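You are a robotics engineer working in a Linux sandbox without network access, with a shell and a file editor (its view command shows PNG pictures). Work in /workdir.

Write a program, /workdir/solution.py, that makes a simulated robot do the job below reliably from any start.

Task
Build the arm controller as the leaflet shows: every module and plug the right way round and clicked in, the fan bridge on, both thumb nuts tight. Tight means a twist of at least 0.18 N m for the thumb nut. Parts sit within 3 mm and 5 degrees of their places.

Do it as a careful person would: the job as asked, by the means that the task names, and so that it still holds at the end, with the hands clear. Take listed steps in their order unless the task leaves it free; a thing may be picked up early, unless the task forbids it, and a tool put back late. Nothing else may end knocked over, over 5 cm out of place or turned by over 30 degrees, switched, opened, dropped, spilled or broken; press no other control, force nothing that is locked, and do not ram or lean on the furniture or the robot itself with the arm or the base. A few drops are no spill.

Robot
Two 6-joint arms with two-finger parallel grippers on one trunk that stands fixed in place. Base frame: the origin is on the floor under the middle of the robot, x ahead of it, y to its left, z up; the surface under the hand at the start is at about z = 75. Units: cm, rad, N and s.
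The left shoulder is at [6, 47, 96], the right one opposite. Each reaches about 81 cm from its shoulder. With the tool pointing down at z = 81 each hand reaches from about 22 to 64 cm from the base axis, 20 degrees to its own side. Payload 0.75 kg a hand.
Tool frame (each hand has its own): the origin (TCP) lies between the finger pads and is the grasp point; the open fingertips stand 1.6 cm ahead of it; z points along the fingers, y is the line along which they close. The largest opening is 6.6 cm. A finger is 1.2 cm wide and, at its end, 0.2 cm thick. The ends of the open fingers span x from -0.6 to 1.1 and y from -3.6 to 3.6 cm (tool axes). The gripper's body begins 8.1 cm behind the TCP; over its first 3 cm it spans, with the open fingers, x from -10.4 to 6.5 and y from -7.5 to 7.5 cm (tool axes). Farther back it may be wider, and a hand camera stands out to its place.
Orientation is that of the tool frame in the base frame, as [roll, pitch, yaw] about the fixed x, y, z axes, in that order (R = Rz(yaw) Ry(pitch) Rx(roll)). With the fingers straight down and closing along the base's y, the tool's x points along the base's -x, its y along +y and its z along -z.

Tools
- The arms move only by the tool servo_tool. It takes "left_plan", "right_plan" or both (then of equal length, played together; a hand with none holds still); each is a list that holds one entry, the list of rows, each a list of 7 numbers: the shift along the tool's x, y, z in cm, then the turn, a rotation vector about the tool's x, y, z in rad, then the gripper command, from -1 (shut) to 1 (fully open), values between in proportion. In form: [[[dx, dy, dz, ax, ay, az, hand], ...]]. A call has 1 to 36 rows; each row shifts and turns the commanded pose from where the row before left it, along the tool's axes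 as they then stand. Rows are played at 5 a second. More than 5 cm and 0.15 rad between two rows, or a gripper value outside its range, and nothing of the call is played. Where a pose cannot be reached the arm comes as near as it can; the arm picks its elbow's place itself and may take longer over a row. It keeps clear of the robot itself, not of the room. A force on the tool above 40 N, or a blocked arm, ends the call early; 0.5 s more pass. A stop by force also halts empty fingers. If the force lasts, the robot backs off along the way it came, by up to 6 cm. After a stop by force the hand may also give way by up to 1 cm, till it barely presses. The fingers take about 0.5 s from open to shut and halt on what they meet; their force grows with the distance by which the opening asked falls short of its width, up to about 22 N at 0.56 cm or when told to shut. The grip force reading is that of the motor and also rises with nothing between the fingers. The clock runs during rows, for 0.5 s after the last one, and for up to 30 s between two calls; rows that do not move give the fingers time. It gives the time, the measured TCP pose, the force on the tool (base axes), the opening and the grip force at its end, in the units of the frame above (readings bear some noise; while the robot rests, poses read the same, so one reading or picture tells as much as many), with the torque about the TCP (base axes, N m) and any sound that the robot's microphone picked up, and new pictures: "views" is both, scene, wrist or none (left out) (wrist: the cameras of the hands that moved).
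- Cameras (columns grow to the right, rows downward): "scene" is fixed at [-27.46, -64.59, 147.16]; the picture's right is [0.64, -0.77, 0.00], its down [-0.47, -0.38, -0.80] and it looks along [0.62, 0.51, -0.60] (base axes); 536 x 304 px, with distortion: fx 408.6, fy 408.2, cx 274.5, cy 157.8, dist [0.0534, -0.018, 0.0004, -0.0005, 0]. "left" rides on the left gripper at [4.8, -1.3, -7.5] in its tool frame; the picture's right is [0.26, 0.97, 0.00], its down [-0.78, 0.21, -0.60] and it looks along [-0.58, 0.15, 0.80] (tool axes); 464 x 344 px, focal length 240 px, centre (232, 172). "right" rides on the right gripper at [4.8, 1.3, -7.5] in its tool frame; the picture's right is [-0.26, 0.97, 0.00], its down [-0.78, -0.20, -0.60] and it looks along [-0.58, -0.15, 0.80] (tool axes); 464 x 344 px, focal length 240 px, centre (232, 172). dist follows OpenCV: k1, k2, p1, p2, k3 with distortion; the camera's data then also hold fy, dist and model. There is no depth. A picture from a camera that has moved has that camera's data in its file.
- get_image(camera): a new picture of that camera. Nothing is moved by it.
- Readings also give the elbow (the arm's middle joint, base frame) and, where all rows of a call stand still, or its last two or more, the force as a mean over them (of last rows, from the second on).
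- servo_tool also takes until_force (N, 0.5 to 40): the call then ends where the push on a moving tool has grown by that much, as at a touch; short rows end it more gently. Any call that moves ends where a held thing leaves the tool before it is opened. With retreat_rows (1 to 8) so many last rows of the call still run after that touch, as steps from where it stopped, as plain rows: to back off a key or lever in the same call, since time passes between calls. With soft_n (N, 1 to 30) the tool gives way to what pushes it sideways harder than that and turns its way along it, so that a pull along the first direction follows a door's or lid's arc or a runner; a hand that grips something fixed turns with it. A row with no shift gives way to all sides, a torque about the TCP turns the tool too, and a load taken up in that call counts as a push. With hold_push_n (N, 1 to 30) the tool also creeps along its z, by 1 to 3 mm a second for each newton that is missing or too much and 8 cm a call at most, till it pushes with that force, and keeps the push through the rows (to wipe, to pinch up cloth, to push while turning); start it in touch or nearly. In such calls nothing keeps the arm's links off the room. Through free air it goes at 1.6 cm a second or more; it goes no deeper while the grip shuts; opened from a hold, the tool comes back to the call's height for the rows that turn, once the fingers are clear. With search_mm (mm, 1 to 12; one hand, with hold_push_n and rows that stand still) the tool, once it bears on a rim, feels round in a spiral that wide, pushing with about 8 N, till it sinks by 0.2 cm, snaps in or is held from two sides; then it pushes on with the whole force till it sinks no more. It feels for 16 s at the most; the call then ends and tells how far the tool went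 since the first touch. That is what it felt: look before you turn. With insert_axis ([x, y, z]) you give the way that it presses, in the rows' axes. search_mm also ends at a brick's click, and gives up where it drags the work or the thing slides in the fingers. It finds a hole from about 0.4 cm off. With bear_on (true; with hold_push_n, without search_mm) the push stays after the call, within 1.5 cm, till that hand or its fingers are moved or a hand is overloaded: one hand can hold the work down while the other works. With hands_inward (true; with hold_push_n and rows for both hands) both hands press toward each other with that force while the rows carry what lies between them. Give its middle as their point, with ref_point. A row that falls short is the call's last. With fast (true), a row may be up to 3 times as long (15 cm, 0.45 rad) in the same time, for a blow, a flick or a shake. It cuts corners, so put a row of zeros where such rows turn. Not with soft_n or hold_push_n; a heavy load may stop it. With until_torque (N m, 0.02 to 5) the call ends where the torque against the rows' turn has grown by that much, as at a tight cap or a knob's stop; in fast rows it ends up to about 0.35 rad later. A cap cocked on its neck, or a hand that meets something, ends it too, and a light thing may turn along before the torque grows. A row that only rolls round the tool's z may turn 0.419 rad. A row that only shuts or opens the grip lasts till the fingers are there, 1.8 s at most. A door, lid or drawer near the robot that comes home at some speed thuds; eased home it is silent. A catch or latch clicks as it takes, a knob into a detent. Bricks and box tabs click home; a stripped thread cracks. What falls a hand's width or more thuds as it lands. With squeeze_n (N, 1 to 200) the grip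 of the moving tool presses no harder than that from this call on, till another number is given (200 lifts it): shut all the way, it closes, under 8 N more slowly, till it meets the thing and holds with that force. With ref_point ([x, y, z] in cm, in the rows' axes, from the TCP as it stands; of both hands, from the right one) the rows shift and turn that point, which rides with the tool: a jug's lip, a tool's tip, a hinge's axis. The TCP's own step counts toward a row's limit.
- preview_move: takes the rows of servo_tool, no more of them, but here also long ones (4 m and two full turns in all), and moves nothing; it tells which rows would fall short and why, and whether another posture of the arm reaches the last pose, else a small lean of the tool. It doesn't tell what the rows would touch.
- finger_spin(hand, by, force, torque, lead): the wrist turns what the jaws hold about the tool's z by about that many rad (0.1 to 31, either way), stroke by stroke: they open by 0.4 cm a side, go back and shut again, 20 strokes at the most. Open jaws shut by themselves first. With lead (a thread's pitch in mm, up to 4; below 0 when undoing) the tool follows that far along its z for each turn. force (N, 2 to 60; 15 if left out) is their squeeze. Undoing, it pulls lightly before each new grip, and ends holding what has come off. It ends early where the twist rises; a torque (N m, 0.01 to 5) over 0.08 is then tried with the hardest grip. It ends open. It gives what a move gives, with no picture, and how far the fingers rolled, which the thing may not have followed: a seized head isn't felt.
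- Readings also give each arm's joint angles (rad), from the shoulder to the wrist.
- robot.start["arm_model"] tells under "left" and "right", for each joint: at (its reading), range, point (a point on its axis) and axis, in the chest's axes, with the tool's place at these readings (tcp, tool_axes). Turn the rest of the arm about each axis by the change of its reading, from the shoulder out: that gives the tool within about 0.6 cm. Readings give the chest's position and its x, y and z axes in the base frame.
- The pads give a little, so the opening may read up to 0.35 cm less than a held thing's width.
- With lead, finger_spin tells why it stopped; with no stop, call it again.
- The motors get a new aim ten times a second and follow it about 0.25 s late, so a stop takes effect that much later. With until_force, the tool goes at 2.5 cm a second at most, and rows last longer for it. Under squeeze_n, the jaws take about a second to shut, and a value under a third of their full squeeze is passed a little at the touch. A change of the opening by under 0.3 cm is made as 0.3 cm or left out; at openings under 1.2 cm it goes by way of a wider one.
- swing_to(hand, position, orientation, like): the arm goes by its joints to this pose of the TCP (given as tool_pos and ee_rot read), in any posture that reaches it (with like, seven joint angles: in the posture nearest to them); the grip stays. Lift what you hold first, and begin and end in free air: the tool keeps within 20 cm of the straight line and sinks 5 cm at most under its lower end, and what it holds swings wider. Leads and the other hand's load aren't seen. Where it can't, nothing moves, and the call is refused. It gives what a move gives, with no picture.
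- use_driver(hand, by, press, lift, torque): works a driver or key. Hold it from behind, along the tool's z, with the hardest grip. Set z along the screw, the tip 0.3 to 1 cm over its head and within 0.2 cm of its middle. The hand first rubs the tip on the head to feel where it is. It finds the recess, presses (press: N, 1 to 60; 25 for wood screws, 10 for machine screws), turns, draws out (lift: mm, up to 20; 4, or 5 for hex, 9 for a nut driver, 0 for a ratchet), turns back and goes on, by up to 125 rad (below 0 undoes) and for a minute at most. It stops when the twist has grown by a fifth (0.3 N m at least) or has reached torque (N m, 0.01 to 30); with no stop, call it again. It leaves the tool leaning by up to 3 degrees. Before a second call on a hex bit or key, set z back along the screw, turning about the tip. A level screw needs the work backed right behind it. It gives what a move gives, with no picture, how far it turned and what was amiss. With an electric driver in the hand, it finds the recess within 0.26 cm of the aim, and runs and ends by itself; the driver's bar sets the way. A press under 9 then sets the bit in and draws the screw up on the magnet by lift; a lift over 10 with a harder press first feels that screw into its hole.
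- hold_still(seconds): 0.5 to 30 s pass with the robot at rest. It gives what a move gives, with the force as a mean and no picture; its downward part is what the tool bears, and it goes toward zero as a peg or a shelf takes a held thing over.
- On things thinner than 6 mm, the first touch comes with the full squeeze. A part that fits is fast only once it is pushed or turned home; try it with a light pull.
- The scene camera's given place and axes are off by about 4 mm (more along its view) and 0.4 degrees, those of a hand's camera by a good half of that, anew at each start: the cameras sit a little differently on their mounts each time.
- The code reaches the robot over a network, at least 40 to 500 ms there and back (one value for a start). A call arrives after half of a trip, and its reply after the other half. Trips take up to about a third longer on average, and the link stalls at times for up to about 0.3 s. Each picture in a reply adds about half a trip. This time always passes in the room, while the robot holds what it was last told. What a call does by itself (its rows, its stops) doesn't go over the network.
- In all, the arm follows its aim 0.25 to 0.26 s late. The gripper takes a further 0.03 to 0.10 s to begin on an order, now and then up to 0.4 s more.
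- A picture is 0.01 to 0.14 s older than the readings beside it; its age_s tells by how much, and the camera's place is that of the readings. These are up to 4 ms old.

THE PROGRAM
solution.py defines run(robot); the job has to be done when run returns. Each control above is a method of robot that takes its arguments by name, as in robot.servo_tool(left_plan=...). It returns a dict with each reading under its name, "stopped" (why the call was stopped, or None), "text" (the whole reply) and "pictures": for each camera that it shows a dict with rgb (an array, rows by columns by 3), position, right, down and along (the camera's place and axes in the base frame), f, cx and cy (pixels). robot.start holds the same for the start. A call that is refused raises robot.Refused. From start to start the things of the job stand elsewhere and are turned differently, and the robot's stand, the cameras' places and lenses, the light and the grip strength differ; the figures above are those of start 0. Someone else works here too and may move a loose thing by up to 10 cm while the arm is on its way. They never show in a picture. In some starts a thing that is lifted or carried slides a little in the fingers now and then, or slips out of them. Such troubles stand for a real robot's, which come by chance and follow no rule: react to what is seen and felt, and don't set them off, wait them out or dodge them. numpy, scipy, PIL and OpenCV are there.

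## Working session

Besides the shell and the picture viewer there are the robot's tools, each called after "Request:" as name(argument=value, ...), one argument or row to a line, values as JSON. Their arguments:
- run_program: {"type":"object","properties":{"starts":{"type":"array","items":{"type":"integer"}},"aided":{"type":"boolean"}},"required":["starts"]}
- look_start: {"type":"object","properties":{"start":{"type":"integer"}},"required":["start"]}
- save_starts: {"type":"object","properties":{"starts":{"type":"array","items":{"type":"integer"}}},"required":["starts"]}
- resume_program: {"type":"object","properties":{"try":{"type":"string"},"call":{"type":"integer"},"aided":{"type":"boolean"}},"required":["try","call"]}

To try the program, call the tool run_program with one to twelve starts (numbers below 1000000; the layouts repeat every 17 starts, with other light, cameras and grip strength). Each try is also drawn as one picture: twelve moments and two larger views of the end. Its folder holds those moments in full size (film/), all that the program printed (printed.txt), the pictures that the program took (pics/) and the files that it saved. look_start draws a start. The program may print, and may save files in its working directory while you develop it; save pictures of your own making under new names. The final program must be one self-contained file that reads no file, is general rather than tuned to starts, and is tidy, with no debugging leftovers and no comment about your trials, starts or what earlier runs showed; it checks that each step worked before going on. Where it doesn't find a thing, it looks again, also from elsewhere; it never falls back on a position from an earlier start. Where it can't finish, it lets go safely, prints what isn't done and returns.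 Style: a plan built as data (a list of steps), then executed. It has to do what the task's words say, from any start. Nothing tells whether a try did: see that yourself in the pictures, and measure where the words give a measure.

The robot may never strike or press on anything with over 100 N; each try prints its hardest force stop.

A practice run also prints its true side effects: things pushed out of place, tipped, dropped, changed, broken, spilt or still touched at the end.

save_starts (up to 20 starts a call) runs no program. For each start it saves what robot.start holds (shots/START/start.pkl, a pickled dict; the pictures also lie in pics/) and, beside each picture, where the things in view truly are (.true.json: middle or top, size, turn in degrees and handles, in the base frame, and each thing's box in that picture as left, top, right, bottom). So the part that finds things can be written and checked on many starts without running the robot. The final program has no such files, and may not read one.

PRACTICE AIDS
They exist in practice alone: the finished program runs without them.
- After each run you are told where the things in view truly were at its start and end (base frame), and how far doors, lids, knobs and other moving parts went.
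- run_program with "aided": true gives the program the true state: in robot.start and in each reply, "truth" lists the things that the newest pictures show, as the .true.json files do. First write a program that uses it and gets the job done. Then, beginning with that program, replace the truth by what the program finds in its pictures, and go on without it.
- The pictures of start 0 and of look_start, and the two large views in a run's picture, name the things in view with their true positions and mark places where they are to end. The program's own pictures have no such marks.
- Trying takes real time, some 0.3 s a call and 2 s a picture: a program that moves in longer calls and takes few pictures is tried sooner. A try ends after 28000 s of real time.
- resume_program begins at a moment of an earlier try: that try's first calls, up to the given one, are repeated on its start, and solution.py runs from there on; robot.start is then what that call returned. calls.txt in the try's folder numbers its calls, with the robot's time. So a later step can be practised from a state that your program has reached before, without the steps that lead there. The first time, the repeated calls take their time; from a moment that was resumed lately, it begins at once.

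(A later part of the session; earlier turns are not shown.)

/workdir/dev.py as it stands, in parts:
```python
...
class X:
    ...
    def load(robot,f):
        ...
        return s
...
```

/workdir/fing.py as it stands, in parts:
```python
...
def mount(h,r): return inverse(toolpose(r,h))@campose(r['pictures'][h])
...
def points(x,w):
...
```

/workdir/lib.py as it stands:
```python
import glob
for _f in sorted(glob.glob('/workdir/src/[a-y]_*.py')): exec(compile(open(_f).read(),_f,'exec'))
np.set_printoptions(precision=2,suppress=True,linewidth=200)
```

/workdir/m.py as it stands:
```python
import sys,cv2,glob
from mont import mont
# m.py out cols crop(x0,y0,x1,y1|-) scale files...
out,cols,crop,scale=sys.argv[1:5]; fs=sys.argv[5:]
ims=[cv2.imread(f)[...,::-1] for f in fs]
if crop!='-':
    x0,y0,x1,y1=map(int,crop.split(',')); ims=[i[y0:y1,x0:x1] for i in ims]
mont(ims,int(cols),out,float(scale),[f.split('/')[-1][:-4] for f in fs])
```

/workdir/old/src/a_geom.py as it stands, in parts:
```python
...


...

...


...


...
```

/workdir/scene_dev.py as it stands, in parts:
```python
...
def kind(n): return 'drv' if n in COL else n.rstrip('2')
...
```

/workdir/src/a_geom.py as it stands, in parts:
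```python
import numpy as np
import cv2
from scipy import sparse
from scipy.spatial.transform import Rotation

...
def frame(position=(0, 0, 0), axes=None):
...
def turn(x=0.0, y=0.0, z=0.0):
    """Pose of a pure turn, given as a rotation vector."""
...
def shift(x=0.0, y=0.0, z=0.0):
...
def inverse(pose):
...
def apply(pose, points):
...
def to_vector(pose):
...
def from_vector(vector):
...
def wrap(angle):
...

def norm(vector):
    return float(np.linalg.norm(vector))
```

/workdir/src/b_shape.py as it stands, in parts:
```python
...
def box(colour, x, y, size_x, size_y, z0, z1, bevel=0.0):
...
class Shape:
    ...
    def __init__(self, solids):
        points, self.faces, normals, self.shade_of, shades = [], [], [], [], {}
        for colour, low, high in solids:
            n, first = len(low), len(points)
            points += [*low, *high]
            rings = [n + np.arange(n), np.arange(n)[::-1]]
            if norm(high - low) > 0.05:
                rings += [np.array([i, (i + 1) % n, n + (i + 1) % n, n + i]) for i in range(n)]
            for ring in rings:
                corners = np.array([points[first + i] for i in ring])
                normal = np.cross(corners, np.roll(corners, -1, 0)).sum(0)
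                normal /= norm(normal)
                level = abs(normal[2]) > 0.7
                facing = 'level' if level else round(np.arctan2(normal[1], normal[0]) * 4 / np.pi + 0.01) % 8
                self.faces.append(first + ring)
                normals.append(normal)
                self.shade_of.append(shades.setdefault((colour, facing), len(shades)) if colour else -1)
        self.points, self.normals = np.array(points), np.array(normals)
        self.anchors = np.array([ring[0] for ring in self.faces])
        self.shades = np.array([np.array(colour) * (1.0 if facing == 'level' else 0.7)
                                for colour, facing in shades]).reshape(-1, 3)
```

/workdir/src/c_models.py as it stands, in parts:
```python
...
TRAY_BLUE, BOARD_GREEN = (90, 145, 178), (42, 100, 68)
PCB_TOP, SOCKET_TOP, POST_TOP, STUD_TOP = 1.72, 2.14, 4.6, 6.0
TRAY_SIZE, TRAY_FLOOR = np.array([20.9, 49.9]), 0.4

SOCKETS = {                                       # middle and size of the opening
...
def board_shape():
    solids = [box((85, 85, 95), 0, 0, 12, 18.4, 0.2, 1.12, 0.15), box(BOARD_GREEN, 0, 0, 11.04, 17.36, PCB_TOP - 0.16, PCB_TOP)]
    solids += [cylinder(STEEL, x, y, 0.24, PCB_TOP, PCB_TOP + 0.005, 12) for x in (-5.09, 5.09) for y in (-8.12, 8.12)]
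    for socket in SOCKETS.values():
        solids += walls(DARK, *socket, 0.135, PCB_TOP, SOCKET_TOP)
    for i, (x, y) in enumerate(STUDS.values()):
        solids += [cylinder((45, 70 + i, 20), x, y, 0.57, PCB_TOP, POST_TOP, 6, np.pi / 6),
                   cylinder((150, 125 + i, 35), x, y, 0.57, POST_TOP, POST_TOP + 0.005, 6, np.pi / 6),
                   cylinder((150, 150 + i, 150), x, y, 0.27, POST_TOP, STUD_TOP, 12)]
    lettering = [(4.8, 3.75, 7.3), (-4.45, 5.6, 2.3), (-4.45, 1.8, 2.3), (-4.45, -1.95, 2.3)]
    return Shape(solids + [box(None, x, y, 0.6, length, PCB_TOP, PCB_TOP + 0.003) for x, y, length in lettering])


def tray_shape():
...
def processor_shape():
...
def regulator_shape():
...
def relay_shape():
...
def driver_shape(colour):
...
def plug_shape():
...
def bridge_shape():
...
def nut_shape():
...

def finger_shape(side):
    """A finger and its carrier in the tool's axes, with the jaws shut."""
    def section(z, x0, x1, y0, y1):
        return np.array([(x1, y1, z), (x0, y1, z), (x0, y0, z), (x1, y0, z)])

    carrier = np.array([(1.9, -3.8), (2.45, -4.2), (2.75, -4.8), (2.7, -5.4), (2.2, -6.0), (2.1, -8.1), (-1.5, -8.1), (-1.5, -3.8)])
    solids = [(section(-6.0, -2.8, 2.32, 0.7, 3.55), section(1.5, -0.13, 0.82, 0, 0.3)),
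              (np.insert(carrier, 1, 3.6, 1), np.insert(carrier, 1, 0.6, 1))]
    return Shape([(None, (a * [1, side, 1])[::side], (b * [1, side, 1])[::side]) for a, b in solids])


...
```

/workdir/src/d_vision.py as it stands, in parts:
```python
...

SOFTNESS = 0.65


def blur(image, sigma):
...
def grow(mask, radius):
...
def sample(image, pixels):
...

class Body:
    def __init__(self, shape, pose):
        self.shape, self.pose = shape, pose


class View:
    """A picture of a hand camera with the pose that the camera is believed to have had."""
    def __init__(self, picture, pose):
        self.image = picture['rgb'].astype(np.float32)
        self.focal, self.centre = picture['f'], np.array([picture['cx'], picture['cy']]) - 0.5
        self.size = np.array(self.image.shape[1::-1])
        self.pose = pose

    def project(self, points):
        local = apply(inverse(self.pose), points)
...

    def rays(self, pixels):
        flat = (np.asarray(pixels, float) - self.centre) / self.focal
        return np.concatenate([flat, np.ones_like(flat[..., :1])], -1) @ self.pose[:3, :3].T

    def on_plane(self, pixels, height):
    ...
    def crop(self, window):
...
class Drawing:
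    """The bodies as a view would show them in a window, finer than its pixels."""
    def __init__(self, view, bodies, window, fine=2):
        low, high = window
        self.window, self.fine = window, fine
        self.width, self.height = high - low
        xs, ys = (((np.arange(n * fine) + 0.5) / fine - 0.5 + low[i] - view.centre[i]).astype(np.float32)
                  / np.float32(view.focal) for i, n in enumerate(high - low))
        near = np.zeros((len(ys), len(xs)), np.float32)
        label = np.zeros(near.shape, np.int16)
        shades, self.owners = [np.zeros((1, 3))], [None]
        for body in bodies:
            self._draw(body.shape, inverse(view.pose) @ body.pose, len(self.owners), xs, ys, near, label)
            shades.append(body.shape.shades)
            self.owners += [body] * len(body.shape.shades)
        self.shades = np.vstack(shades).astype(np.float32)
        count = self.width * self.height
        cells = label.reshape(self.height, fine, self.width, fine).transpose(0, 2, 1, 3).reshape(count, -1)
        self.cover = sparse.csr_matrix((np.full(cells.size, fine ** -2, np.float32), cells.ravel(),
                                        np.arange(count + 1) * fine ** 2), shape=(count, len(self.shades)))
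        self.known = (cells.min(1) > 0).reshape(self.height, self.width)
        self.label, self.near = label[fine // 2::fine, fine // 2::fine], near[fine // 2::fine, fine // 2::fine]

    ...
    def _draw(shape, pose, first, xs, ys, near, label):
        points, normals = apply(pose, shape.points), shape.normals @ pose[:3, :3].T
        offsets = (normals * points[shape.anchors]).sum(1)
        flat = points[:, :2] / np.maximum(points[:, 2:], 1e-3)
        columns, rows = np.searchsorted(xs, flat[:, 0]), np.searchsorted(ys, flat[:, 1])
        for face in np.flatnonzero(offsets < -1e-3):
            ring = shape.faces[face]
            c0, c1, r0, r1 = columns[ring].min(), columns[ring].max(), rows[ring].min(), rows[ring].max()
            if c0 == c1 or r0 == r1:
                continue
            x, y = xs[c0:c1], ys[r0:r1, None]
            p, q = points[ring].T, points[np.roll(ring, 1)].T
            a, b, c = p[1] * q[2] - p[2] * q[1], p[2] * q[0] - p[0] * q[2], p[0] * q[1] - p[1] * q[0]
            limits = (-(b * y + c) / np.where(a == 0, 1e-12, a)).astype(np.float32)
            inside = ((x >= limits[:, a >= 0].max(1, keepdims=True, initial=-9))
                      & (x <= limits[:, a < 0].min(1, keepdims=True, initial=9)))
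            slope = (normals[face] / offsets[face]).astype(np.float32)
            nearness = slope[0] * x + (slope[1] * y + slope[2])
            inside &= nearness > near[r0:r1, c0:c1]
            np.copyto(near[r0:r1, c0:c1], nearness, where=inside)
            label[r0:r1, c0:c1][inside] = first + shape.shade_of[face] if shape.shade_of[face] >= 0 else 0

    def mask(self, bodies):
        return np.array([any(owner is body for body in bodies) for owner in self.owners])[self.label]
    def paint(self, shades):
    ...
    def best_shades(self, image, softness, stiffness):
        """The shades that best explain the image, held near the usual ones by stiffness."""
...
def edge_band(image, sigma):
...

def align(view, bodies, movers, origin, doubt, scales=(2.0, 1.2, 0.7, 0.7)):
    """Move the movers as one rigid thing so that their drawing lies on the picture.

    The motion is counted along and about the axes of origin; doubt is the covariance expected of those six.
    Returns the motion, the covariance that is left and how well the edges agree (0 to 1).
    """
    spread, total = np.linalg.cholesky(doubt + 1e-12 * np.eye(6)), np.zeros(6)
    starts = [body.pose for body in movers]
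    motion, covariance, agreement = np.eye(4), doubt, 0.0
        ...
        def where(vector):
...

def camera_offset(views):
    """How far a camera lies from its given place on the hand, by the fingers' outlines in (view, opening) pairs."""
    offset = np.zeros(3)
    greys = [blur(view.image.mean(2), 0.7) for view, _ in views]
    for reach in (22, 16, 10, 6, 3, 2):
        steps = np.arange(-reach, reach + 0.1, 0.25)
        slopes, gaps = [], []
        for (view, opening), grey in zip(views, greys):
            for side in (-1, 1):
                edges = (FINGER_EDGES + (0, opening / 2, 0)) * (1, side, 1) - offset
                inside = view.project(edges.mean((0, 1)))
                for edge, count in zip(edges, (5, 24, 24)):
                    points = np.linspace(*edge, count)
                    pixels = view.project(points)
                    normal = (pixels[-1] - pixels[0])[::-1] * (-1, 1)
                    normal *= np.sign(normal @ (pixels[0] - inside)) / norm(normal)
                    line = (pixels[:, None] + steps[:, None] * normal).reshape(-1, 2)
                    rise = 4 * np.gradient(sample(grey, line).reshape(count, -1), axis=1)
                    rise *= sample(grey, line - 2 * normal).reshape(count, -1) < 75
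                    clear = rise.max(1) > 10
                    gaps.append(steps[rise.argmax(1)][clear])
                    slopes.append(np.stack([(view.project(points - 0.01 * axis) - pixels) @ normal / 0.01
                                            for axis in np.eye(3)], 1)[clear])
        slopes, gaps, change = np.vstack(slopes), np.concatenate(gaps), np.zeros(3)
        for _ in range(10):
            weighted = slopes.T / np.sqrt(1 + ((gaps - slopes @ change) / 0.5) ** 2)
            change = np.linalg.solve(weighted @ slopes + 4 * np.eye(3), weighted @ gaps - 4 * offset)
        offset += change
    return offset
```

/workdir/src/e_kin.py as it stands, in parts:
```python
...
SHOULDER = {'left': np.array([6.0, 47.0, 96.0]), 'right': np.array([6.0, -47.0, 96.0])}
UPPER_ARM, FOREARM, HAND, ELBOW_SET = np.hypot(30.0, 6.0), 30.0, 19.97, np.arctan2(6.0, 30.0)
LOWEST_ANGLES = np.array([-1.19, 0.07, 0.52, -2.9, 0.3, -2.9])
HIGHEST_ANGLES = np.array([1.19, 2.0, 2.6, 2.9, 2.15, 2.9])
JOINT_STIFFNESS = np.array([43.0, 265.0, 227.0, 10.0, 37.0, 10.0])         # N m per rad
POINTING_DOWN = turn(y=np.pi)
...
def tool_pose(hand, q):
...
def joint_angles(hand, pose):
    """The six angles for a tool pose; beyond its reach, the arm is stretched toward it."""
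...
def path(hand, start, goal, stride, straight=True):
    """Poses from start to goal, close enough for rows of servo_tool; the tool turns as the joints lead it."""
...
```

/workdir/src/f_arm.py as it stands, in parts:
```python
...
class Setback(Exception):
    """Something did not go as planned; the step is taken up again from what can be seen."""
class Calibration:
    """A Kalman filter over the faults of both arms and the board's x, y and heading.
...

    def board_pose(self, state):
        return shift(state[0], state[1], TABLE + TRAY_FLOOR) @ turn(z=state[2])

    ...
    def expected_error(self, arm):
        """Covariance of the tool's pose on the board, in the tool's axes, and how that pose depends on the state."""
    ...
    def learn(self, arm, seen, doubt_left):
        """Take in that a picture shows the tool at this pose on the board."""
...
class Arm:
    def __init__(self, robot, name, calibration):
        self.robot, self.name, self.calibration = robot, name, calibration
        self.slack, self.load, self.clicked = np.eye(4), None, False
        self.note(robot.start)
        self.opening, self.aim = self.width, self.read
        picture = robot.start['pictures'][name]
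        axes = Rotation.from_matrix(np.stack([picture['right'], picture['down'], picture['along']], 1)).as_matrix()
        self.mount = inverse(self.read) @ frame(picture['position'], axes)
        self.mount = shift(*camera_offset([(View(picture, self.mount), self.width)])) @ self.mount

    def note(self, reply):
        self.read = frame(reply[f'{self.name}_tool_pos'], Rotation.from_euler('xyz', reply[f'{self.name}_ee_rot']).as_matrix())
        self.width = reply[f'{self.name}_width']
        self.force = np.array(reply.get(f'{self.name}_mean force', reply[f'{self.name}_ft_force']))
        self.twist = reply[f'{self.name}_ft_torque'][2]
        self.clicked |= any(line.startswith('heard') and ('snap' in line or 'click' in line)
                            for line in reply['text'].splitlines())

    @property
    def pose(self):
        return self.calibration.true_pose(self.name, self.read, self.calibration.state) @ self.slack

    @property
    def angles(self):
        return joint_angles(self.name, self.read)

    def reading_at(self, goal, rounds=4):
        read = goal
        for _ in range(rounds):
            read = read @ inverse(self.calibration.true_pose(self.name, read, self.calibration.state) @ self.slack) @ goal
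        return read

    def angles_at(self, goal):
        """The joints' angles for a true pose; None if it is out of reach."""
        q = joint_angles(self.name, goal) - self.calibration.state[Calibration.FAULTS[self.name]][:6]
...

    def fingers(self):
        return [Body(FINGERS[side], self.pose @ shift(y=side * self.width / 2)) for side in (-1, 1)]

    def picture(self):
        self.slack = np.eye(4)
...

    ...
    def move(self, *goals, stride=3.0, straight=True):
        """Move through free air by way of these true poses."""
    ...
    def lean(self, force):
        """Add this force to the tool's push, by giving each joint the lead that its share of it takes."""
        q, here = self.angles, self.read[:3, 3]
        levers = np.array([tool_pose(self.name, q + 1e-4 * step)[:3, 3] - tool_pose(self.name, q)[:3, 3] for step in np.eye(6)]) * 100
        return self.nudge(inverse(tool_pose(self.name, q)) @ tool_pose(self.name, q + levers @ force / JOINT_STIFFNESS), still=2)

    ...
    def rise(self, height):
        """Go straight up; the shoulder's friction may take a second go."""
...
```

View /workdir/start0/pics/000_scene.png

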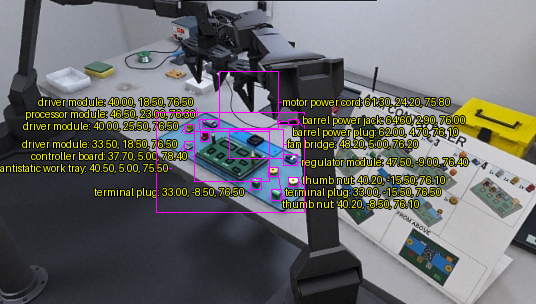

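View /workdir/start0/pics/000_left.png

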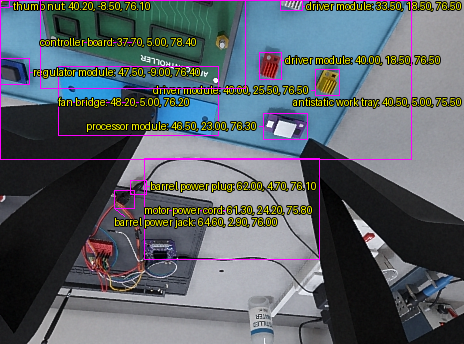

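```bash
cd /workdir; python3 -c "
import json,glob,pickle,numpy as np
for s in list(range(17)):
    T={}
    for f in glob.glob(f'shots/{s}/pics/*.true.json'):
        for t in json.load(open(f))['things']: T[t['name']]=t
    b=T.get('controller board'); l=T.get('controller leaflet'); st=pickle.load(open(f'shots/{s}/start.pkl','rb'))
    print(s,b and b['centre'],b and b['yaw'],l and (l['centre'],l['size'],l['yaw']),st['left_tool_pos'],st['right_tool_pos'],[k for k in T if not any(w in k for w in ('module','plug','nut','relay','bridge','board','tray','leaflet'))])
print(st['arm_model']['left'])
"; cat mont.py; python3 m.py v/sc.png 3 - 1 shots/{6,7,5,1,12,9}/pics/000_scene.png
```

```text
0 [37.7, 5.0, 78.4] -90.0 None [39.37, 13.47, 96.86] [33.44, -10.91, 99.87] ['motor power cord', 'barrel power jack']
1 [42.7, 10.0, 78.4] -90.0 None [36.08, 21.03, 101.89] [27.96, -6.86, 104.57] ['motor power cord', 'barrel power jack']
2 [37.7, 5.0, 78.4] -90.0 ([42.1, -44.3, 88.3], [42.0, 19.3, 26.5], -101.0) [31.16, 16.66, 108.57] [32.97, -12.29, 102.56] ['table tennis ball']
3 [32.7, 5.0, 78.4] -90.0 ([43.9, -44.9, 88.3], [42.0, 19.3, 26.5], -99.0) [27.09, 10.14, 108.5] [37.16, -18.96, 101.7] ['table tennis ball', 'small plastic cup']
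4 [42.7, 10.0, 78.4] -90.0 ([50.2, -40.6, 88.3], [42.0, 19.3, 26.5], -97.0) [37.35, 18.62, 100.41] [34.43, -7.24, 99.42] ['motor power cord']
5 [27.7, 10.0, 78.4] -90.0 None [35.04, 22.73, 107.7] [34.62, -6.22, 96.84] ['table tennis ball', 'taped wire joint', 'small plastic cup']
6 [32.7, 20.0, 78.4] -90.0 ([39.5, -29.5, 88.3], [42.0, 19.3, 26.5], -101.0) [37.04, 38.92, 106.84] [28.66, 2.4, 96.74] ['motor power cord', 'table tennis ball']
7 [32.7, 15.0, 78.4] -90.0 ([43.4, -34.2, 88.3], [42.0, 19.3, 26.5], -102.0) [33.73, 24.71, 109.17] [34.77, -5.8, 100.32] ['table tennis ball', 'small plastic cup']
8 [37.7, 10.0, 78.4] -90.0 ([45.5, -40.5, 88.3], [42.0, 19.3, 26.5], -97.0) [30.37, 18.2, 107.33] [27.39, -9.14, 108.56] []
9 [32.7, 10.0, 78.4] -90.0 ([43.4, -39.2, 88.3], [42.0, 19.3, 26.5], -102.0) [34.58, 23.52, 106.66] [33.99, -9.21, 101.85] ['table tennis ball', 'motor power cord']
10 [32.7, 20.0, 78.4] -90.0 ([43.5, -29.2, 88.3], [42.0, 19.3, 26.5], -102.0) [39.76, 37.51, 105.0] [35.18, -2.08, 99.76] ['motor power cord', 'table tennis ball', 'small plastic cup', 'yellow link wire', 'white return wire']
11 [37.7, 10.0, 78.4] -90.0 ([48.5, -39.2, 88.3], [42.0, 19.3, 26.5], -102.0) [37.33, 24.82, 99.65] [33.16, -11.94, 102.47] ['motor power cord']
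12 [42.7, 5.0, 78.4] -90.0 None [37.88, 17.4, 99.81] [33.85, -9.8, 102.86] ['motor power cord', 'barrel power jack']
13 [32.7, 10.0, 78.4] -90.0 None [33.91, 24.4, 109.57] [28.53, -4.1, 104.71] ['motor power cord', 'table tennis ball']
14 [32.7, 20.0, 78.4] -90.0 ([43.4, -29.2, 88.3], [42.0, 19.3, 26.5], -102.0) [35.43, 41.15, 101.34] [35.16, 1.18, 96.67] ['table tennis ball', 'motor power cord']
15 [37.7, 10.0, 78.4] -90.0 ([48.4, -39.2, 88.3], [42.0, 19.3, 26.5], -102.0) [39.74, 28.36, 102.95] [27.4, -8.72, 96.91] ['motor power cord']
16 [42.7, 5.0, 78.4] -90.0 ([53.4, -44.2, 88.3], [42.0, 19.3, 26.5], -102.0) [32.19, 14.52, 105.55] [32.7, -13.18, 102.42] []
{'at': [0.89186, 0.21031, 0.0, 1.31266, 0.00052, 1.6352, 0.8875], 'range': [[-3.05433, 3.05433], [-1.81514, 1.22173], [0.0, 0.0], [0.03491, 3.10669], [-3.05433, 3.05433], [-1.8326, 2.19911], [-3.05433, 3.05433]], 'point': [[6.0, 47.0, -4.81], [6.0, 47.0, 0.0], [6.0, 47.0, 0.0], [13.59, 37.59, 28.1], [26.14, 22.05, 29.05], [32.41, 14.28, 29.53], [32.3, 14.41, 19.06]], 'axis': [[0.0, 0.0, -1.0], [0.7782, 0.628, 0.0], [0.0, 0.0, 0.0], [0.7782, 0.628, 0.0], [-0.6273, 0.7773, -0.0478], [0.7782, 0.628, -0.0005], [0.0108, -0.0126, 0.9999]], 'slides': [False, False, False, False, False, False, False], 'tcp': [32.2, 14.53, 9.56], 'tool_axes': [[-0.9999, 0.0034, 0.01], [0.0035, 0.9999, 0.0126], [-0.01, 0.0126, -0.9999]]}
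import cv2,numpy as np,pickle
def mont(ims,cols,out,scale=1,labels=None):
    ims=[cv2.resize(np.ascontiguousarray(i),None,fx=scale,fy=scale,interpolation=cv2.INTER_CUBIC) for i in ims]
    if labels:
        for i,l in zip(ims,labels): cv2.putText(i,str(l),(4,16),0,0.55,(255,0,255),2)
    H=max(i.shape[0] for i in ims);W=max(i.shape[1] for i in ims)
    ims=[np.pad(i,((0,H-i.shape[0]),(0,W-i.shape[1]),(0,0))) for i in ims]
    while len(ims)%cols: ims.append(ims[0]*0)
    cv2.imwrite(out,np.vstack([np.hstack(ims[i:i+cols]) for i in range(0,len(ims),cols)])[...,::-1])
```

View /workdir/v/sc.png

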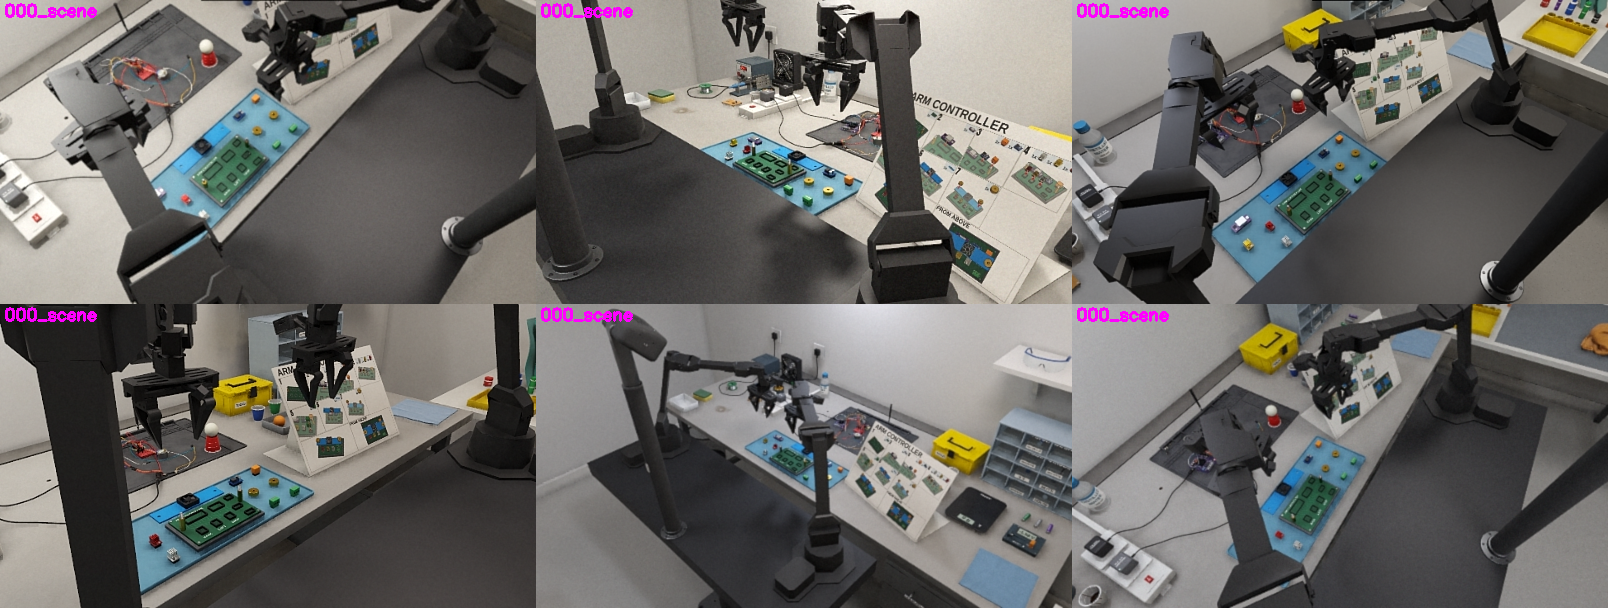

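```bash
cd /workdir; rm -f state*.pkl; python3 - <<'E'
import re
def sub(f,a,b,n=1):
    s=open(f).read(); assert s.count(a)>=1,(f,a); open(f,'w').write(s.replace(a,b) if n==0 else s.replace(a,b,n))
sub('src/a_geom.py','''import numpy as np
import cv2
from scipy import sparse
''','''from collections import namedtuple

import cv2
import numpy as np
from scipy import sparse
from scipy.linalg import block_diag
''')
sub('src/a_geom.py','''def norm(vector):
    return float(np.linalg.norm(vector))
''','''def norm(vector):
    return float(np.linalg.norm(vector))


def unit(vector):
    return np.asarray(vector, float) / norm(vector)


def spreads(*values):
    return np.diag(np.square(values))
''')
sub('src/b_shape.py','''        self.anchors = np''','''        self.boxes = np.array([(np.vstack(rings).min(0), np.vstack(rings).max(0)) for _, *rings in solids])
        self.low, self.high = self.points.min(0), self.points.max(0)
        self.middle, self.radius = (self.low + self.high) / 2, norm(self.high - self.low) / 2
        self.anchors = np''')
s=open('src/b_shape.py').read().rstrip('\n')+'\n'; open('src/b_shape.py','w').write(s)
sub('src/c_models.py','''PCB_TOP, SOCKET_TOP, POST_TOP, STUD_TOP = 1.72, 2.14, 4.6, 6.0
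TRAY_SIZE, TRAY_FLOOR = np.array([20.9, 49.9]), 0.4
''','''PCB_TOP, SOCKET_TOP, POST_TOP, STUD_TOP = 1.72, 2.14, 4.66, 6.0
PCB_SIZE, TRAY_SIZE = np.array([11.04, 17.36]), np.array([20.9, 49.9])
TABLE, TRAY_FLOOR = 75.0, 0.4
''')
sub('src/c_models.py','box(BOARD_GREEN, 0, 0, 11.04, 17.36,','box(BOARD_GREEN, 0, 0, *PCB_SIZE,')
sub('src/c_models.py','''def finger_shape(side):''','''# A grip is the fingertips' place on the part, the heading of the line across the jaws and the part's width there.
# Symmetry tells how often a part looks the same in a full turn; 0 is round.
Kind = namedtuple('Kind', 'name count symmetry shape grips')
DRIVER_GRIPS = [((0.3, 0, 1.2), 0, 1.8)]
KIT = [
    Kind('processor', 1, 1, processor_shape(), [((0, -0.19, 1.15), 90, 2.0)]),
    Kind('regulator', 1, 1, regulator_shape(), [((0, 0.55, 1.15), 90, 1.4)]),
    Kind('relay', 1, 2, relay_shape(), [((0, 0, 1.2), 0, 2.0), ((0, 0, 1.2), 90, 1.6)]),
    Kind('red driver', 1, 1, driver_shape((160, 35, 35)), DRIVER_GRIPS),
    Kind('yellow driver', 1, 1, driver_shape((185, 150, 35)), DRIVER_GRIPS),
    Kind('white driver', 1, 1, driver_shape((175, 175, 180)), DRIVER_GRIPS),
    Kind('terminal plug', 2, 1, plug_shape(), [((0, 0, 1.2), 0, 2.2), ((0, 0, 1.2), 90, 1.4)]),
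    Kind('fan bridge', 1, 2, bridge_shape(), [((0, 0, 0.7), 0, 4.0), ((0, 0, 0.7), 90, 4.0)]),
    Kind('thumb nut', 2, 0, nut_shape(), [((0, 0, 0.45), angle, 2.6) for angle in (0, 45, 90, 135)]),
]


def finger_shape(side):''')
sub('src/e_kin.py','''LOWEST_ANGLES = np.array([-1.19, 0.07, 0.52, -2.9, 0.3, -2.9])
HIGHEST_ANGLES = np.array([1.19, 2.0, 2.6, 2.9, 2.15, 2.9])''','''LOWEST_ANGLES = np.array([-2.9, -1.2, 0.5, -1.5, 0.3, -2.9])
HIGHEST_ANGLES = np.array([2.9, 1.7, 2.8, 1.5, 2.1, 2.9])''')
E
python3 - <<'E'
import sys; sys.path.insert(0,'/workdir')
import pickle,glob
for f in ['a_geom','b_shape','c_models','e_kin']: exec(open(f'/workdir/src/{f}.py').read())
np.set_printoptions(precision=3,suppress=True,linewidth=200)
st=pickle.load(open('/workdir/shots/0/start.pkl','rb'))
for h in ('left','right'):
    T=frame(st[h+'_tool_pos'],Rotation.from_euler('xyz',st[h+'_ee_rot']).as_matrix()); print(joint_angles(h,T),st[h+'_joint angles'],st['arm_model'][h]['range'])
for r in (40,50,55,58,59): print(r,joint_angles('left',shift(6+r,47,78)@POINTING_DOWN))
E
grep -h "joint angles" runs/021*/printed.txt | head -2; head -3 runs/021*/printed.txt
```

```text
[-0.788  0.428  1.275  0.     1.455 -0.782] [0.787, 0.429, 0.0, 1.274, 0.0, 1.456, 0.782] [[-3.05433, 3.05433], [-1.81514, 1.22173], [0.0, 0.0], [0.03491, 3.10669], [-3.05433, 3.05433], [-1.8326, 2.19911], [-3.05433, 3.05433]]
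[0.919 0.343 1.307 0.003 1.507 0.915] [0.92, 0.346, 0.0, 1.306, 0.003, 1.508, 0.915] [[-3.05433, 3.05433], [-1.81514, 1.22173], [0.0, 0.0], [0.03491, 3.10669], [-3.05433, 3.05433], [-1.8326, 2.19911], [-3.05433, 3.05433]]
40 [0.    0.487 1.895 0.    0.76  0.   ]
50 [0.    0.742 1.396 0.    1.004 0.   ]
55 [0.    0.91  1.061 0.    1.17  0.   ]
58 [0.    1.051 0.781 0.    1.31  0.   ]
59 [0.    1.115 0.652 0.    1.374 0.   ]
[ 44.67 -32.86 110.05] [0.346, 0.105, 0.0, 1.311, 0.009, 1.6, 0.002]
[ 44.92 -32.92 110.83] [0.346, 0.099, 0.0, 1.292, 0.002, 1.602, -0.005]
[ 44.87  33.31 110.22] [0.326, 0.101, 0.0, 1.309, 0.024, 1.6, -0.012]
```

```bash
cd /workdir; python3 - <<'E'
def sub(f,a,b,n=1):
    s=open(f).read(); assert s.count(a)>=1,(f,a); open(f,'w').write(s.replace(a,b,n))
sub('src/e_kin.py','''LOWEST_ANGLES = np.array([-2.9, -1.2, 0.5, -1.5, 0.3, -2.9])
HIGHEST_ANGLES = np.array([2.9, 1.7, 2.8, 1.5, 2.1, 2.9])''','''LOWEST_ANGLES = np.array([-2.9, -1.7, 0.5, -1.5, 0.3, -2.9])
HIGHEST_ANGLES = np.array([2.9, 1.19, 2.8, 1.5, 2.1, 2.9])''')
f='src/d_vision.py'
sub(f,'''class Body:
    def __init__(self, shape, pose):
        self.shape, self.pose = shape, pose


''','''def contrast(image, scale):
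    root = np.sqrt(image + 8)
    return blur(root, scale) - blur(root, 4 * scale)


Body = namedtuple('Body', 'shape pose')
Fit = namedtuple('Fit', 'motion doubt agreement')


''')
sub(f,'''        self.pose = pose

    def project''','''        self.pose, self.contrast = pose, contrast(self.image, COARSE)

    def project''')
sub(f,'SOFTNESS = 0.65\n','SOFTNESS, COARSE = 0.65, 1.2                      # pixels: the lens' blur, and that of the coarse search\n')
sub(f,'''        for body in bodies:
            self._draw(body.shape, inverse(view.pose) @ body.pose, len(self.owners), xs, ys, near, label)
            shades.append(body.shape.shades)
            self.owners += [body] * len(body.shape.shades)
''','''        to_camera = inverse(view.pose)
        for body in bodies:
            if self._draw(body.shape, to_camera @ body.pose, len(self.owners), xs, ys, near, label):
                shades.append(body.shape.shades)
                self.owners += [body] * len(body.shape.shades)
''')
sub(f,'''        points, normals = apply(pose, shape.points), shape.normals @ pose[:3, :3].T
        offsets = (normals * points[shape.anchors]).sum(1)
        flat = points[:, :2] / np.maximum(points[:, 2:], 1e-3)
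        columns, rows = np.searchsorted(xs, flat[:, 0]), np.searchsorted(ys, flat[:, 1])
''','''        points = apply(pose, shape.points)
        flat = points[:, :2] / np.maximum(points[:, 2:], 1e-3)
        columns, rows = np.searchsorted(xs, flat[:, 0]), np.searchsorted(ys, flat[:, 1])
        if columns.min() == columns.max() or rows.min() == rows.max():
            return False
        normals = shape.normals @ pose[:3, :3].T
        offsets = (normals * points[shape.anchors]).sum(1)
''')
sub(f,''' if shape.shade_of[face] >= 0 else 0
''',''' if shape.shade_of[face] >= 0 else 0
        return True
''')
s=open(f).read()
i=s.index('def align('); j=s.index('def camera_offset')
new='''def align(view, others, movers, origin, doubt, total, scales):
    """Move the movers as one rigid thing, beginning with the motion total, till their drawing lies on the picture.

    The motion is counted along and about the axes of origin; doubt is the covariance expected of those six.
    The fit holds the motion, the covariance that is left and how well the edges agree (0 to 1).
    """
    spread = np.linalg.cholesky(doubt + 1e-12 * np.eye(6))
    for scale in scales:
        motion = origin @ from_vector(total) @ inverse(origin)
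        moved = [Body(body.shape, motion @ body.pose) for body in movers]
        window = view.window(moved, int(6 + 4 * scale))
        if window is None:
            return Fit(np.eye(4), doubt, 0.0)
        drawing = Drawing(view, others + moved, window, 2 if scale > 1 or np.prod(window[1] - window[0]) > 30000 else 3)
        image = view.crop(window)
        model = blur(drawing.paint(drawing.best_shades(image, SOFTNESS, 6.0 * scale ** 3)), SOFTNESS)
        hidden = grow(~drawing.known, 2)
        model[hidden] = image[hidden]
        seen, wanted = edge_band(image, scale), edge_band(model, scale)
        slopes = np.stack([cv2.Scharr(wanted, -1, 1, 0), cv2.Scharr(wanted, -1, 0, 1)], -1) / 32
        strength = blur((slopes ** 2).sum((2, 3)), scale + 0.5)
        kernel = np.ones((2 * int(1.5 + scale) + 1,) * 2, np.uint8)
        own = drawing.mask(moved)
        own_near = cv2.dilate(drawing.near * own, kernel)
        chosen = ((own_near > cv2.dilate(drawing.near * ~own, kernel)) & ~grow(hidden, int(scale))
                  & (strength > (1.5 / scale) ** 2))
        chosen[:2], chosen[-2:], chosen[:, :2], chosen[:, -2:] = False, False, False, False
        rows, columns = np.nonzero(chosen)
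        if len(rows) < 40:
            return Fit(np.eye(4), doubt, 0.0)
        stride = len(rows) // 12000 + 1
        rows, columns = rows[::stride], columns[::stride]
        pixels = np.c_[columns, rows] + window[0]
        points = view.pose[:3, 3] + view.rays(pixels) / own_near[rows, columns, None]
        points = apply(inverse(motion @ origin), points)
        flow = view.flow(origin, total, points) @ spread
        noise = np.sqrt((1.5 / scale) ** 2 + (0.35 * scale) ** 2 * strength[rows, columns])[:, None]
        jacobian = (slopes[rows, columns] @ flow / noise[..., None]).reshape(-1, 6)
        wanted = wanted[rows, columns] / noise
        for _ in range(8):
            found = sample(seen, view.project(apply(origin @ from_vector(total), points)) - window[0]) / noise
            errors = found - wanted
            weights = np.repeat(1 / (1 + (errors ** 2).sum(1) / 3), 3) * stride / (250 * scale)
            covariance = np.linalg.inv(jacobian.T @ (jacobian * weights[:, None]) + np.eye(6))
            total = total - spread @ covariance @ (jacobian.T @ (weights * errors.ravel()) + np.linalg.solve(spread, total))
    found = np.clip(found, -4, 4)
    return Fit(origin @ from_vector(total) @ inverse(origin), spread @ covariance @ spread.T,
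               float((found * wanted).sum() / (norm(found) * norm(wanted) + 1e-9)))


def matches(view, others, movers, reach):
    """How well the movers, drawn in their usual colours, match the picture at each shift up to reach pixels."""
    window = view.window(movers, 6)
    drawing = window and Drawing(view, others + movers, window, 1)
    mask = window and (grow(drawing.mask(movers), 3) & ~grow(~drawing.known, 2)).astype(np.float32)
    if not window or mask.sum() < 60:
        return np.zeros((2 * reach + 1,) * 2)
    known = drawing.known.astype(np.float32)[..., None]
    model = drawing.paint(drawing.shades)
    model = np.where(known > 0, model, blur(model * known, 3) / (blur(known, 3)[..., None] + 1e-3))
    model = contrast(model, COARSE) * mask[..., None]
    area = cv2.copyMakeBorder(view.contrast, *[reach] * 4, cv2.BORDER_CONSTANT)
    area = area[window[0][1]:window[1][1] + 2 * reach, window[0][0]:window[1][0] + 2 * reach]
    energy = np.maximum(cv2.matchTemplate((area ** 2).sum(2), mask, cv2.TM_CCORR), 0)
    return cv2.matchTemplate(area, model, cv2.TM_CCORR) / np.sqrt((energy + 0.02 * mask.sum()) * (model ** 2).sum() + 1e-6)


def search(view, others, movers, origin, doubt):
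    """The likeliest motion among those that only shift the movers in the picture, and how well they then match."""
    window = view.window(movers, 0)
    if window is None:
        return np.zeros(6), 0.0
    middle = view.on_plane(np.mean(window, 0), apply(movers[0].pose, movers[0].shape.middle)[2])
    flow = view.flow(origin, np.zeros(6), apply(inverse(origin), middle))
    scatter = flow @ doubt @ flow.T + np.eye(2)
    reach = int(min(3 * np.sqrt(np.linalg.eigvalsh(scatter)[1]), 90))
    shifts = np.mgrid[-reach:reach + 1, -reach:reach + 1][::-1].reshape(2, -1)
    scores = matches(view, others, movers, reach).ravel()
    best = np.argmax(scores - 0.01 * (shifts * np.linalg.solve(scatter, shifts)).sum(0))
    return doubt @ flow.T @ np.linalg.solve(scatter, shifts[:, best]), float(scores[best])


def locate(view, others, movers, origin, doubt, scales=(2.0, 1.2, 0.7, 0.7)):
    return align(view, others, movers, origin, doubt, search(view, others, movers, origin, doubt)[0], scales)


'''
open(f,'w').write(s[:i]+new+s[j:])
sub(f,'''    def rays(self''','''    def flow(self, origin, motion, points):
        """How the pixels of points, given in the axes of origin, change with the six parts of a motion there."""
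        here, *near = (self.project(apply(origin @ from_vector(motion + step), points))
                       for step in 1e-4 * np.eye(7, 6, -1))
        return (np.stack(near, -1) - here[..., None]) * 1e4

    def rays(self''')

f='src/f_arm.py'
sub(f,'''    def board_pose(self, state):
        return''','''    @property
    def pose(self):
        return self.board_pose(self.state)

    def place_board(self, position, yaw):
        self.state[:3] = *position[:2], yaw
        self.doubt[:3], self.doubt[:, :3] = 0, 0
        self.doubt[:3, :3] = spreads(3, 3, 0.15)

    def board_pose(self, state):
        return''')
sub(f,'''        q, here = self.angles, self.read[:3, 3]
''','''        q = self.angles
''')
sub(f,'''    def picture(self):''','''    def vantage(self, target, distance, roll=0.0):
        """How far the tool must lean, and its pose, for the camera to show target clear of the fingers."""
        sight = self.mount[:3, 3] + distance * self.mount[:3, :3] @ unit((0, -0.38, 1))
        axis = unit(np.cross((0, 0, -1), target - SHOULDER[self.name]))
        for lean in np.arange(0, 0.91, 0.1):
            pose = shift(*target) @ turn(*lean * axis) @ turn(z=roll) @ POINTING_DOWN @ shift(*-sight)
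            q = self.angles_at(pose)
            if q is not None and q[2] > 0.8:
                return lean, pose
        return np.inf, None

    def picture(self):''')
E
cat > src/g_bench.py <<'E'


# ---------------------------------------------------------------- what lies where

FLOOR = TABLE + TRAY_FLOOR
SAFE_HEIGHT, TRANSIT_HEIGHT = 108.0, FLOOR + 9.8  # of the tool: over all that stands near, and over the board


class Thing:
    """Its pose counts from its carrier's: a hand, the calibration (which has the board's pose) or nothing."""

    def __init__(self, kind):
        self.kind, self.name, self.shape = kind, kind.name, kind.shape
        self.lose()

    def lose(self):
        self.carrier, self.local, self.known = None, None, False

    def put(self, pose, carrier=None):
        self.carrier, self.local, self.known = carrier, inverse(carrier.pose) @ pose if carrier else pose, True

    @property
    def pose(self):
        return self.carrier.pose @ self.local if self.carrier else self.local

    @property
    def body(self):
        return Body(self.shape, self.pose)

    @property
    def lying(self):
        return self.known and self.carrier is None


def patches(view, mask, height):
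    """The patches of a mask, largest first, each as points on the plane at that height."""
    count, labels, stats, _ = cv2.connectedComponentsWithStats(cv2.morphologyEx(
        mask.astype(np.uint8), cv2.MORPH_OPEN, np.ones((3, 3), np.uint8)))
    order = 1 + np.argsort(-stats[1:, cv2.CC_STAT_AREA])
    return [view.on_plane(np.argwhere(labels == i)[:, ::-1], height) for i in order if stats[i, cv2.CC_STAT_AREA] > 300]


def outline(points):
    """Middle, size (short side first) and heading of the short side of the least rectangle round the points."""
    middle, size, angle = cv2.minAreaRect(points[:, :2].astype(np.float32))
    return np.array(middle), np.sort(size), np.radians(angle + 90 * (size[0] > size[1]))


class Bench:
    def __init__(self, robot):
        self.calibration = Calibration()
        self.arms = [Arm(robot, name, self.calibration) for name in SHOULDER]
        self.board, self.tray = (Thing(Kind(name, 1, 1, shape, []))
                                 for name, shape in (('board', board_shape()), ('tray', tray_shape())))
        self.parts = [Thing(kind) for kind in KIT for _ in range(kind.count)]
        self.focus = np.r_[np.mean([arm.read[:2, 3] for arm in self.arms], 0), FLOOR]
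        self.calibrated = []

    def bodies(self, arm, without=()):
        things = [self.tray, self.board] + self.parts
        table = [] if self.tray.known else [Body(self.tray.shape, shift(*self.focus[:2], TABLE) @ np.diag([3, 3, 1, 1]))]
        return [thing.body for thing in things if thing.known and thing not in without] + table + arm.fingers()

    # -------- getting about

    def use(self, arm):
        """Have this arm, and only this one, over the work."""
        for other in self.arms:
            if other is not arm:
                self.park(other)
        if arm.parked:
            arm.move(self.perch(arm), straight=False)
            arm.parked = False

    def perch(self, arm):
        outward = (self.focus if self.board.known else arm.pose[:3, 3]) - SHOULDER[arm.name]
        place = SHOULDER[arm.name][:2] + unit(outward[:2]) * min(norm(outward[:2]), 45.0)
        return shift(*place, SAFE_HEIGHT) @ turn(z=np.arctan2(outward[1], outward[0])) @ POINTING_DOWN

    def park(self, arm):
        if not arm.parked:
            self.travel(arm, self.perch(arm))
            arm.move(tool_pose(arm.name, PARKING_ANGLES[arm.name]), straight=False)
            arm.parked = True

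    def travel(self, arm, goal):
        """Go up, across and down to goal; any large turn of the hand is made over the middle of the tray."""
        arm.rise(TRANSIT_HEIGHT - arm.pose[2, 3])
        above = shift(z=max(0.0, TRANSIT_HEIGHT - goal[2, 3])) @ goal
        ways = []
        if self.tray.known and norm(to_vector(inverse(arm.pose) @ goal)[3:]) > 0.3:
            for pose in (arm.pose, above):
                x, y, z = apply(inverse(self.tray.pose), pose[:3, 3])
                inner = apply(self.tray.pose, (np.clip(x, -4, 4), np.clip(y, -12, 12), z))
                if norm(inner - pose[:3, 3]) > 2:
                    ways.append(arm.within_reach(frame(inner, pose[:3, :3])))
        arm.move(*ways, above, *[goal] * (goal[2, 3] < above[2, 3]))

    def look_at(self, target, distance, roll=0.0, arm=None):
        """Look at target with the given arm, else with the one that is better placed; None if it is out of reach."""
        arm = arm or min(self.arms, key=lambda arm: arm.vantage(target, distance, roll)[0] + 0.35 * arm.parked)
        if self.board.known:
            self.calibrate(arm)
        pose = arm.vantage(target, distance, roll)[1]
        if pose is None:
            return None
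        self.use(arm)
        self.travel(arm, pose)
        return self.look(arm)

    # -------- the board and the tray

    def look(self, arm):
        """Take a picture and learn from the board, if it is in it, where the hand is."""
        view = arm.picture()
        view.arm, view.shows_board = arm, self.board.known and self.register(arm, view)
        return view

    def fit_board(self, arm, view):
        built = [thing for thing in [self.board] + self.parts if thing.carrier is self.calibration]
        doubt = self.calibration.expected_error(arm)[0]
        scales = (2.0, 1.2, 0.7, 0.7) if arm in self.calibrated else (4.0, 3.0, 2.0, 1.2, 0.7, 0.7)
        return locate(view, self.bodies(arm, built), [thing.body for thing in built], arm.pose, doubt, scales)

    def register(self, arm, view):
        fit = self.fit_board(arm, view)
        if fit.agreement > 0.5:
            self.calibration.learn(arm, inverse(fit.motion @ self.board.pose) @ arm.pose, fit.doubt)
            view.pose = arm.pose @ arm.mount
        return fit.agreement > 0.5

    def find_board(self):
        self.board.lose()
        targets = [self.focus + (x, y, 0) for y in (0, 18, -18) for x in (0, -12, 12)]
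        for _ in range(14):
            view = targets and self.look_at(targets.pop(0), 33.0)
            if not view:
                continue
            red, green, blue = blur(view.image, 1.5).transpose(2, 0, 1)
            for points in patches(view, (green > 1.35 * red) & (green > 1.12 * blue) & (green > 25), FLOOR + PCB_TOP)[:2]:
                middle, size, yaw = outline(points)
                if np.abs(size / PCB_SIZE - 1).max() < 0.2 and self.try_board(view, middle, yaw):
                    self.focus = self.board.pose[:3, 3]
                    return
                if size.max() < 1.3 * PCB_SIZE.max() and size.prod() > 25 and norm(middle - view.on_plane((232, 80), FLOOR)[:2]) > 2:
                    targets.insert(0, np.r_[middle, FLOOR])
        raise Setback('the board is nowhere to be seen')

    def try_board(self, view, middle, yaw):
        def agreement(yaw):
            self.calibration.place_board(middle, yaw)
            self.board.put(self.calibration.pose, self.calibration)
            return self.fit_board(view.arm, view).agreement

        agreement(max((yaw, wrap(yaw + np.pi)), key=agreement))
        if not self.register(view.arm, view):
            self.board.lose()
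        return self.board.known

    def calibrate(self, arm):
        """Look at the board from three sides, once for each arm. Returns the views."""
        views = []
        if arm not in self.calibrated:
            self.use(arm)
            for distance, roll in ((30.0, 0.0), (22.0, 1.1), (22.0, -1.1)):
                pose = arm.vantage(self.focus, distance, roll)[1]
                if pose is not None:
                    self.travel(arm, pose)
                    views.append(self.look(arm))
            if sum(view.shows_board for view in views) < 2:
                self.board.lose()
                raise Setback(f'the {arm.name} hand does not see the board')
            self.calibrated.append(arm)
        return views
E
python3 - <<'E'
def sub(f,a,b,n=1):
    s=open(f).read(); assert s.count(a)>=1,(f,a); open(f,'w').write(s.replace(a,b,n))
f='/workdir/src/f_arm.py'
sub(f,"self.slack, self.load, self.clicked = np.eye(4), None, False","self.slack, self.load, self.clicked, self.parked = np.eye(4), None, False, False")
sub(f,'''    def fingers(self):''','''    def within_reach(self, pose):
        inward = unit((SHOULDER[self.name] - pose[:3, 3]) * (1, 1, 0))
        return next((near for near in (shift(*inward * way) @ pose for way in range(20)) if self.angles_at(near) is not None), pose)

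    def fingers(self):''')
sub('/workdir/src/e_kin.py',"JOINT_STIFFNESS =","PARKING_ANGLES = {'left': (-0.35, 0.1, 1.3, 0, 1.6, 0), 'right': (0.35, 0.1, 1.3, 0, 1.6, 0)}\nJOINT_STIFFNESS =")
E
cat > dev.py <<'E'
from lib import *
import pickle,time,copy
def overlay(v,bodies,window=None,z=2,gamma=0.7):
    if window is None: window=(np.array([0,0]),v.size)
    im=cv2.resize((255*(v.crop(window)/255.)**gamma).astype(np.uint8),None,fx=z,fy=z,interpolation=cv2.INTER_CUBIC)
    w=View.__new__(View); w.__dict__.update(v.__dict__); w.focal=v.focal*z; w.centre=(v.centre+.5)*z-.5
    D=Drawing(w,bodies,(window[0]*z,window[1]*z),1); L=np.where(D.near>0,D.label,-1)
    e=np.zeros(L.shape,bool); e[1:]|=L[1:]!=L[:-1]; e[:,1:]|=L[:,1:]!=L[:,:-1]
    im[e]=(im[e]*0.45+np.array([255,0,255])*0.55).astype(np.uint8)
    return im
def vec(T): v=to_vector(T); return np.r_[v[:3]*10,np.degrees(v[3:])]
E
cat > solution.py <<'E'
import sys; sys.path.insert(0,'/workdir')
from dev import *
def run(robot):
    b=Bench(robot); N=[0]; log=[]
    look,fit=b.look,b.fit_board
    def f(arm,view):
        r=fit(arm,view); print('  fit',arm.name,'%.2f'%r.agreement,vec(inverse(arm.pose)@r.motion@arm.pose).round(1)); return r
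    def l(arm):
        v=look(arm); N[0]+=1; cv2.imwrite('o%02d.png'%N[0],overlay(v,b.bodies(arm))[...,::-1]); log.append(dict(rgb=v.image.astype(np.uint8),f=v.focal,c=v.centre,pose=v.pose,tool=arm.pose,w=arm.width,arm=arm.name,board=b.calibration.pose)); return v
    b.look,b.fit_board=l,f
    t=time.process_time(); b.find_board(); print('board',b.calibration.state[:3],N)
    for y in (0,17,-17):
        b.look_at(b.focus+(2.5,y,0),25)
    print('board',b.calibration.state[:3],N,time.process_time()-t)
    for a in b.arms: b.park(a)
    pickle.dump(log,open('log.pkl','wb'))
E
python3 -c "import dev"
```

```text
  File "<stdin>", line 27
    sub(f,'SOFTNESS = 0.65\n','SOFTNESS, COARSE = 0.65, 1.2                      # pixels: the lens' blur, and that of the coarse search\n')
                              ^^^^^^^^^^^^^^^^^^^^^^^^^^^^^^^^^^^^^^^^^^^^^^^^^^^^^^^^^^^^^^^^^^^^^^^^^^^
SyntaxError: invalid syntax. Perhaps you forgot a comma?
```

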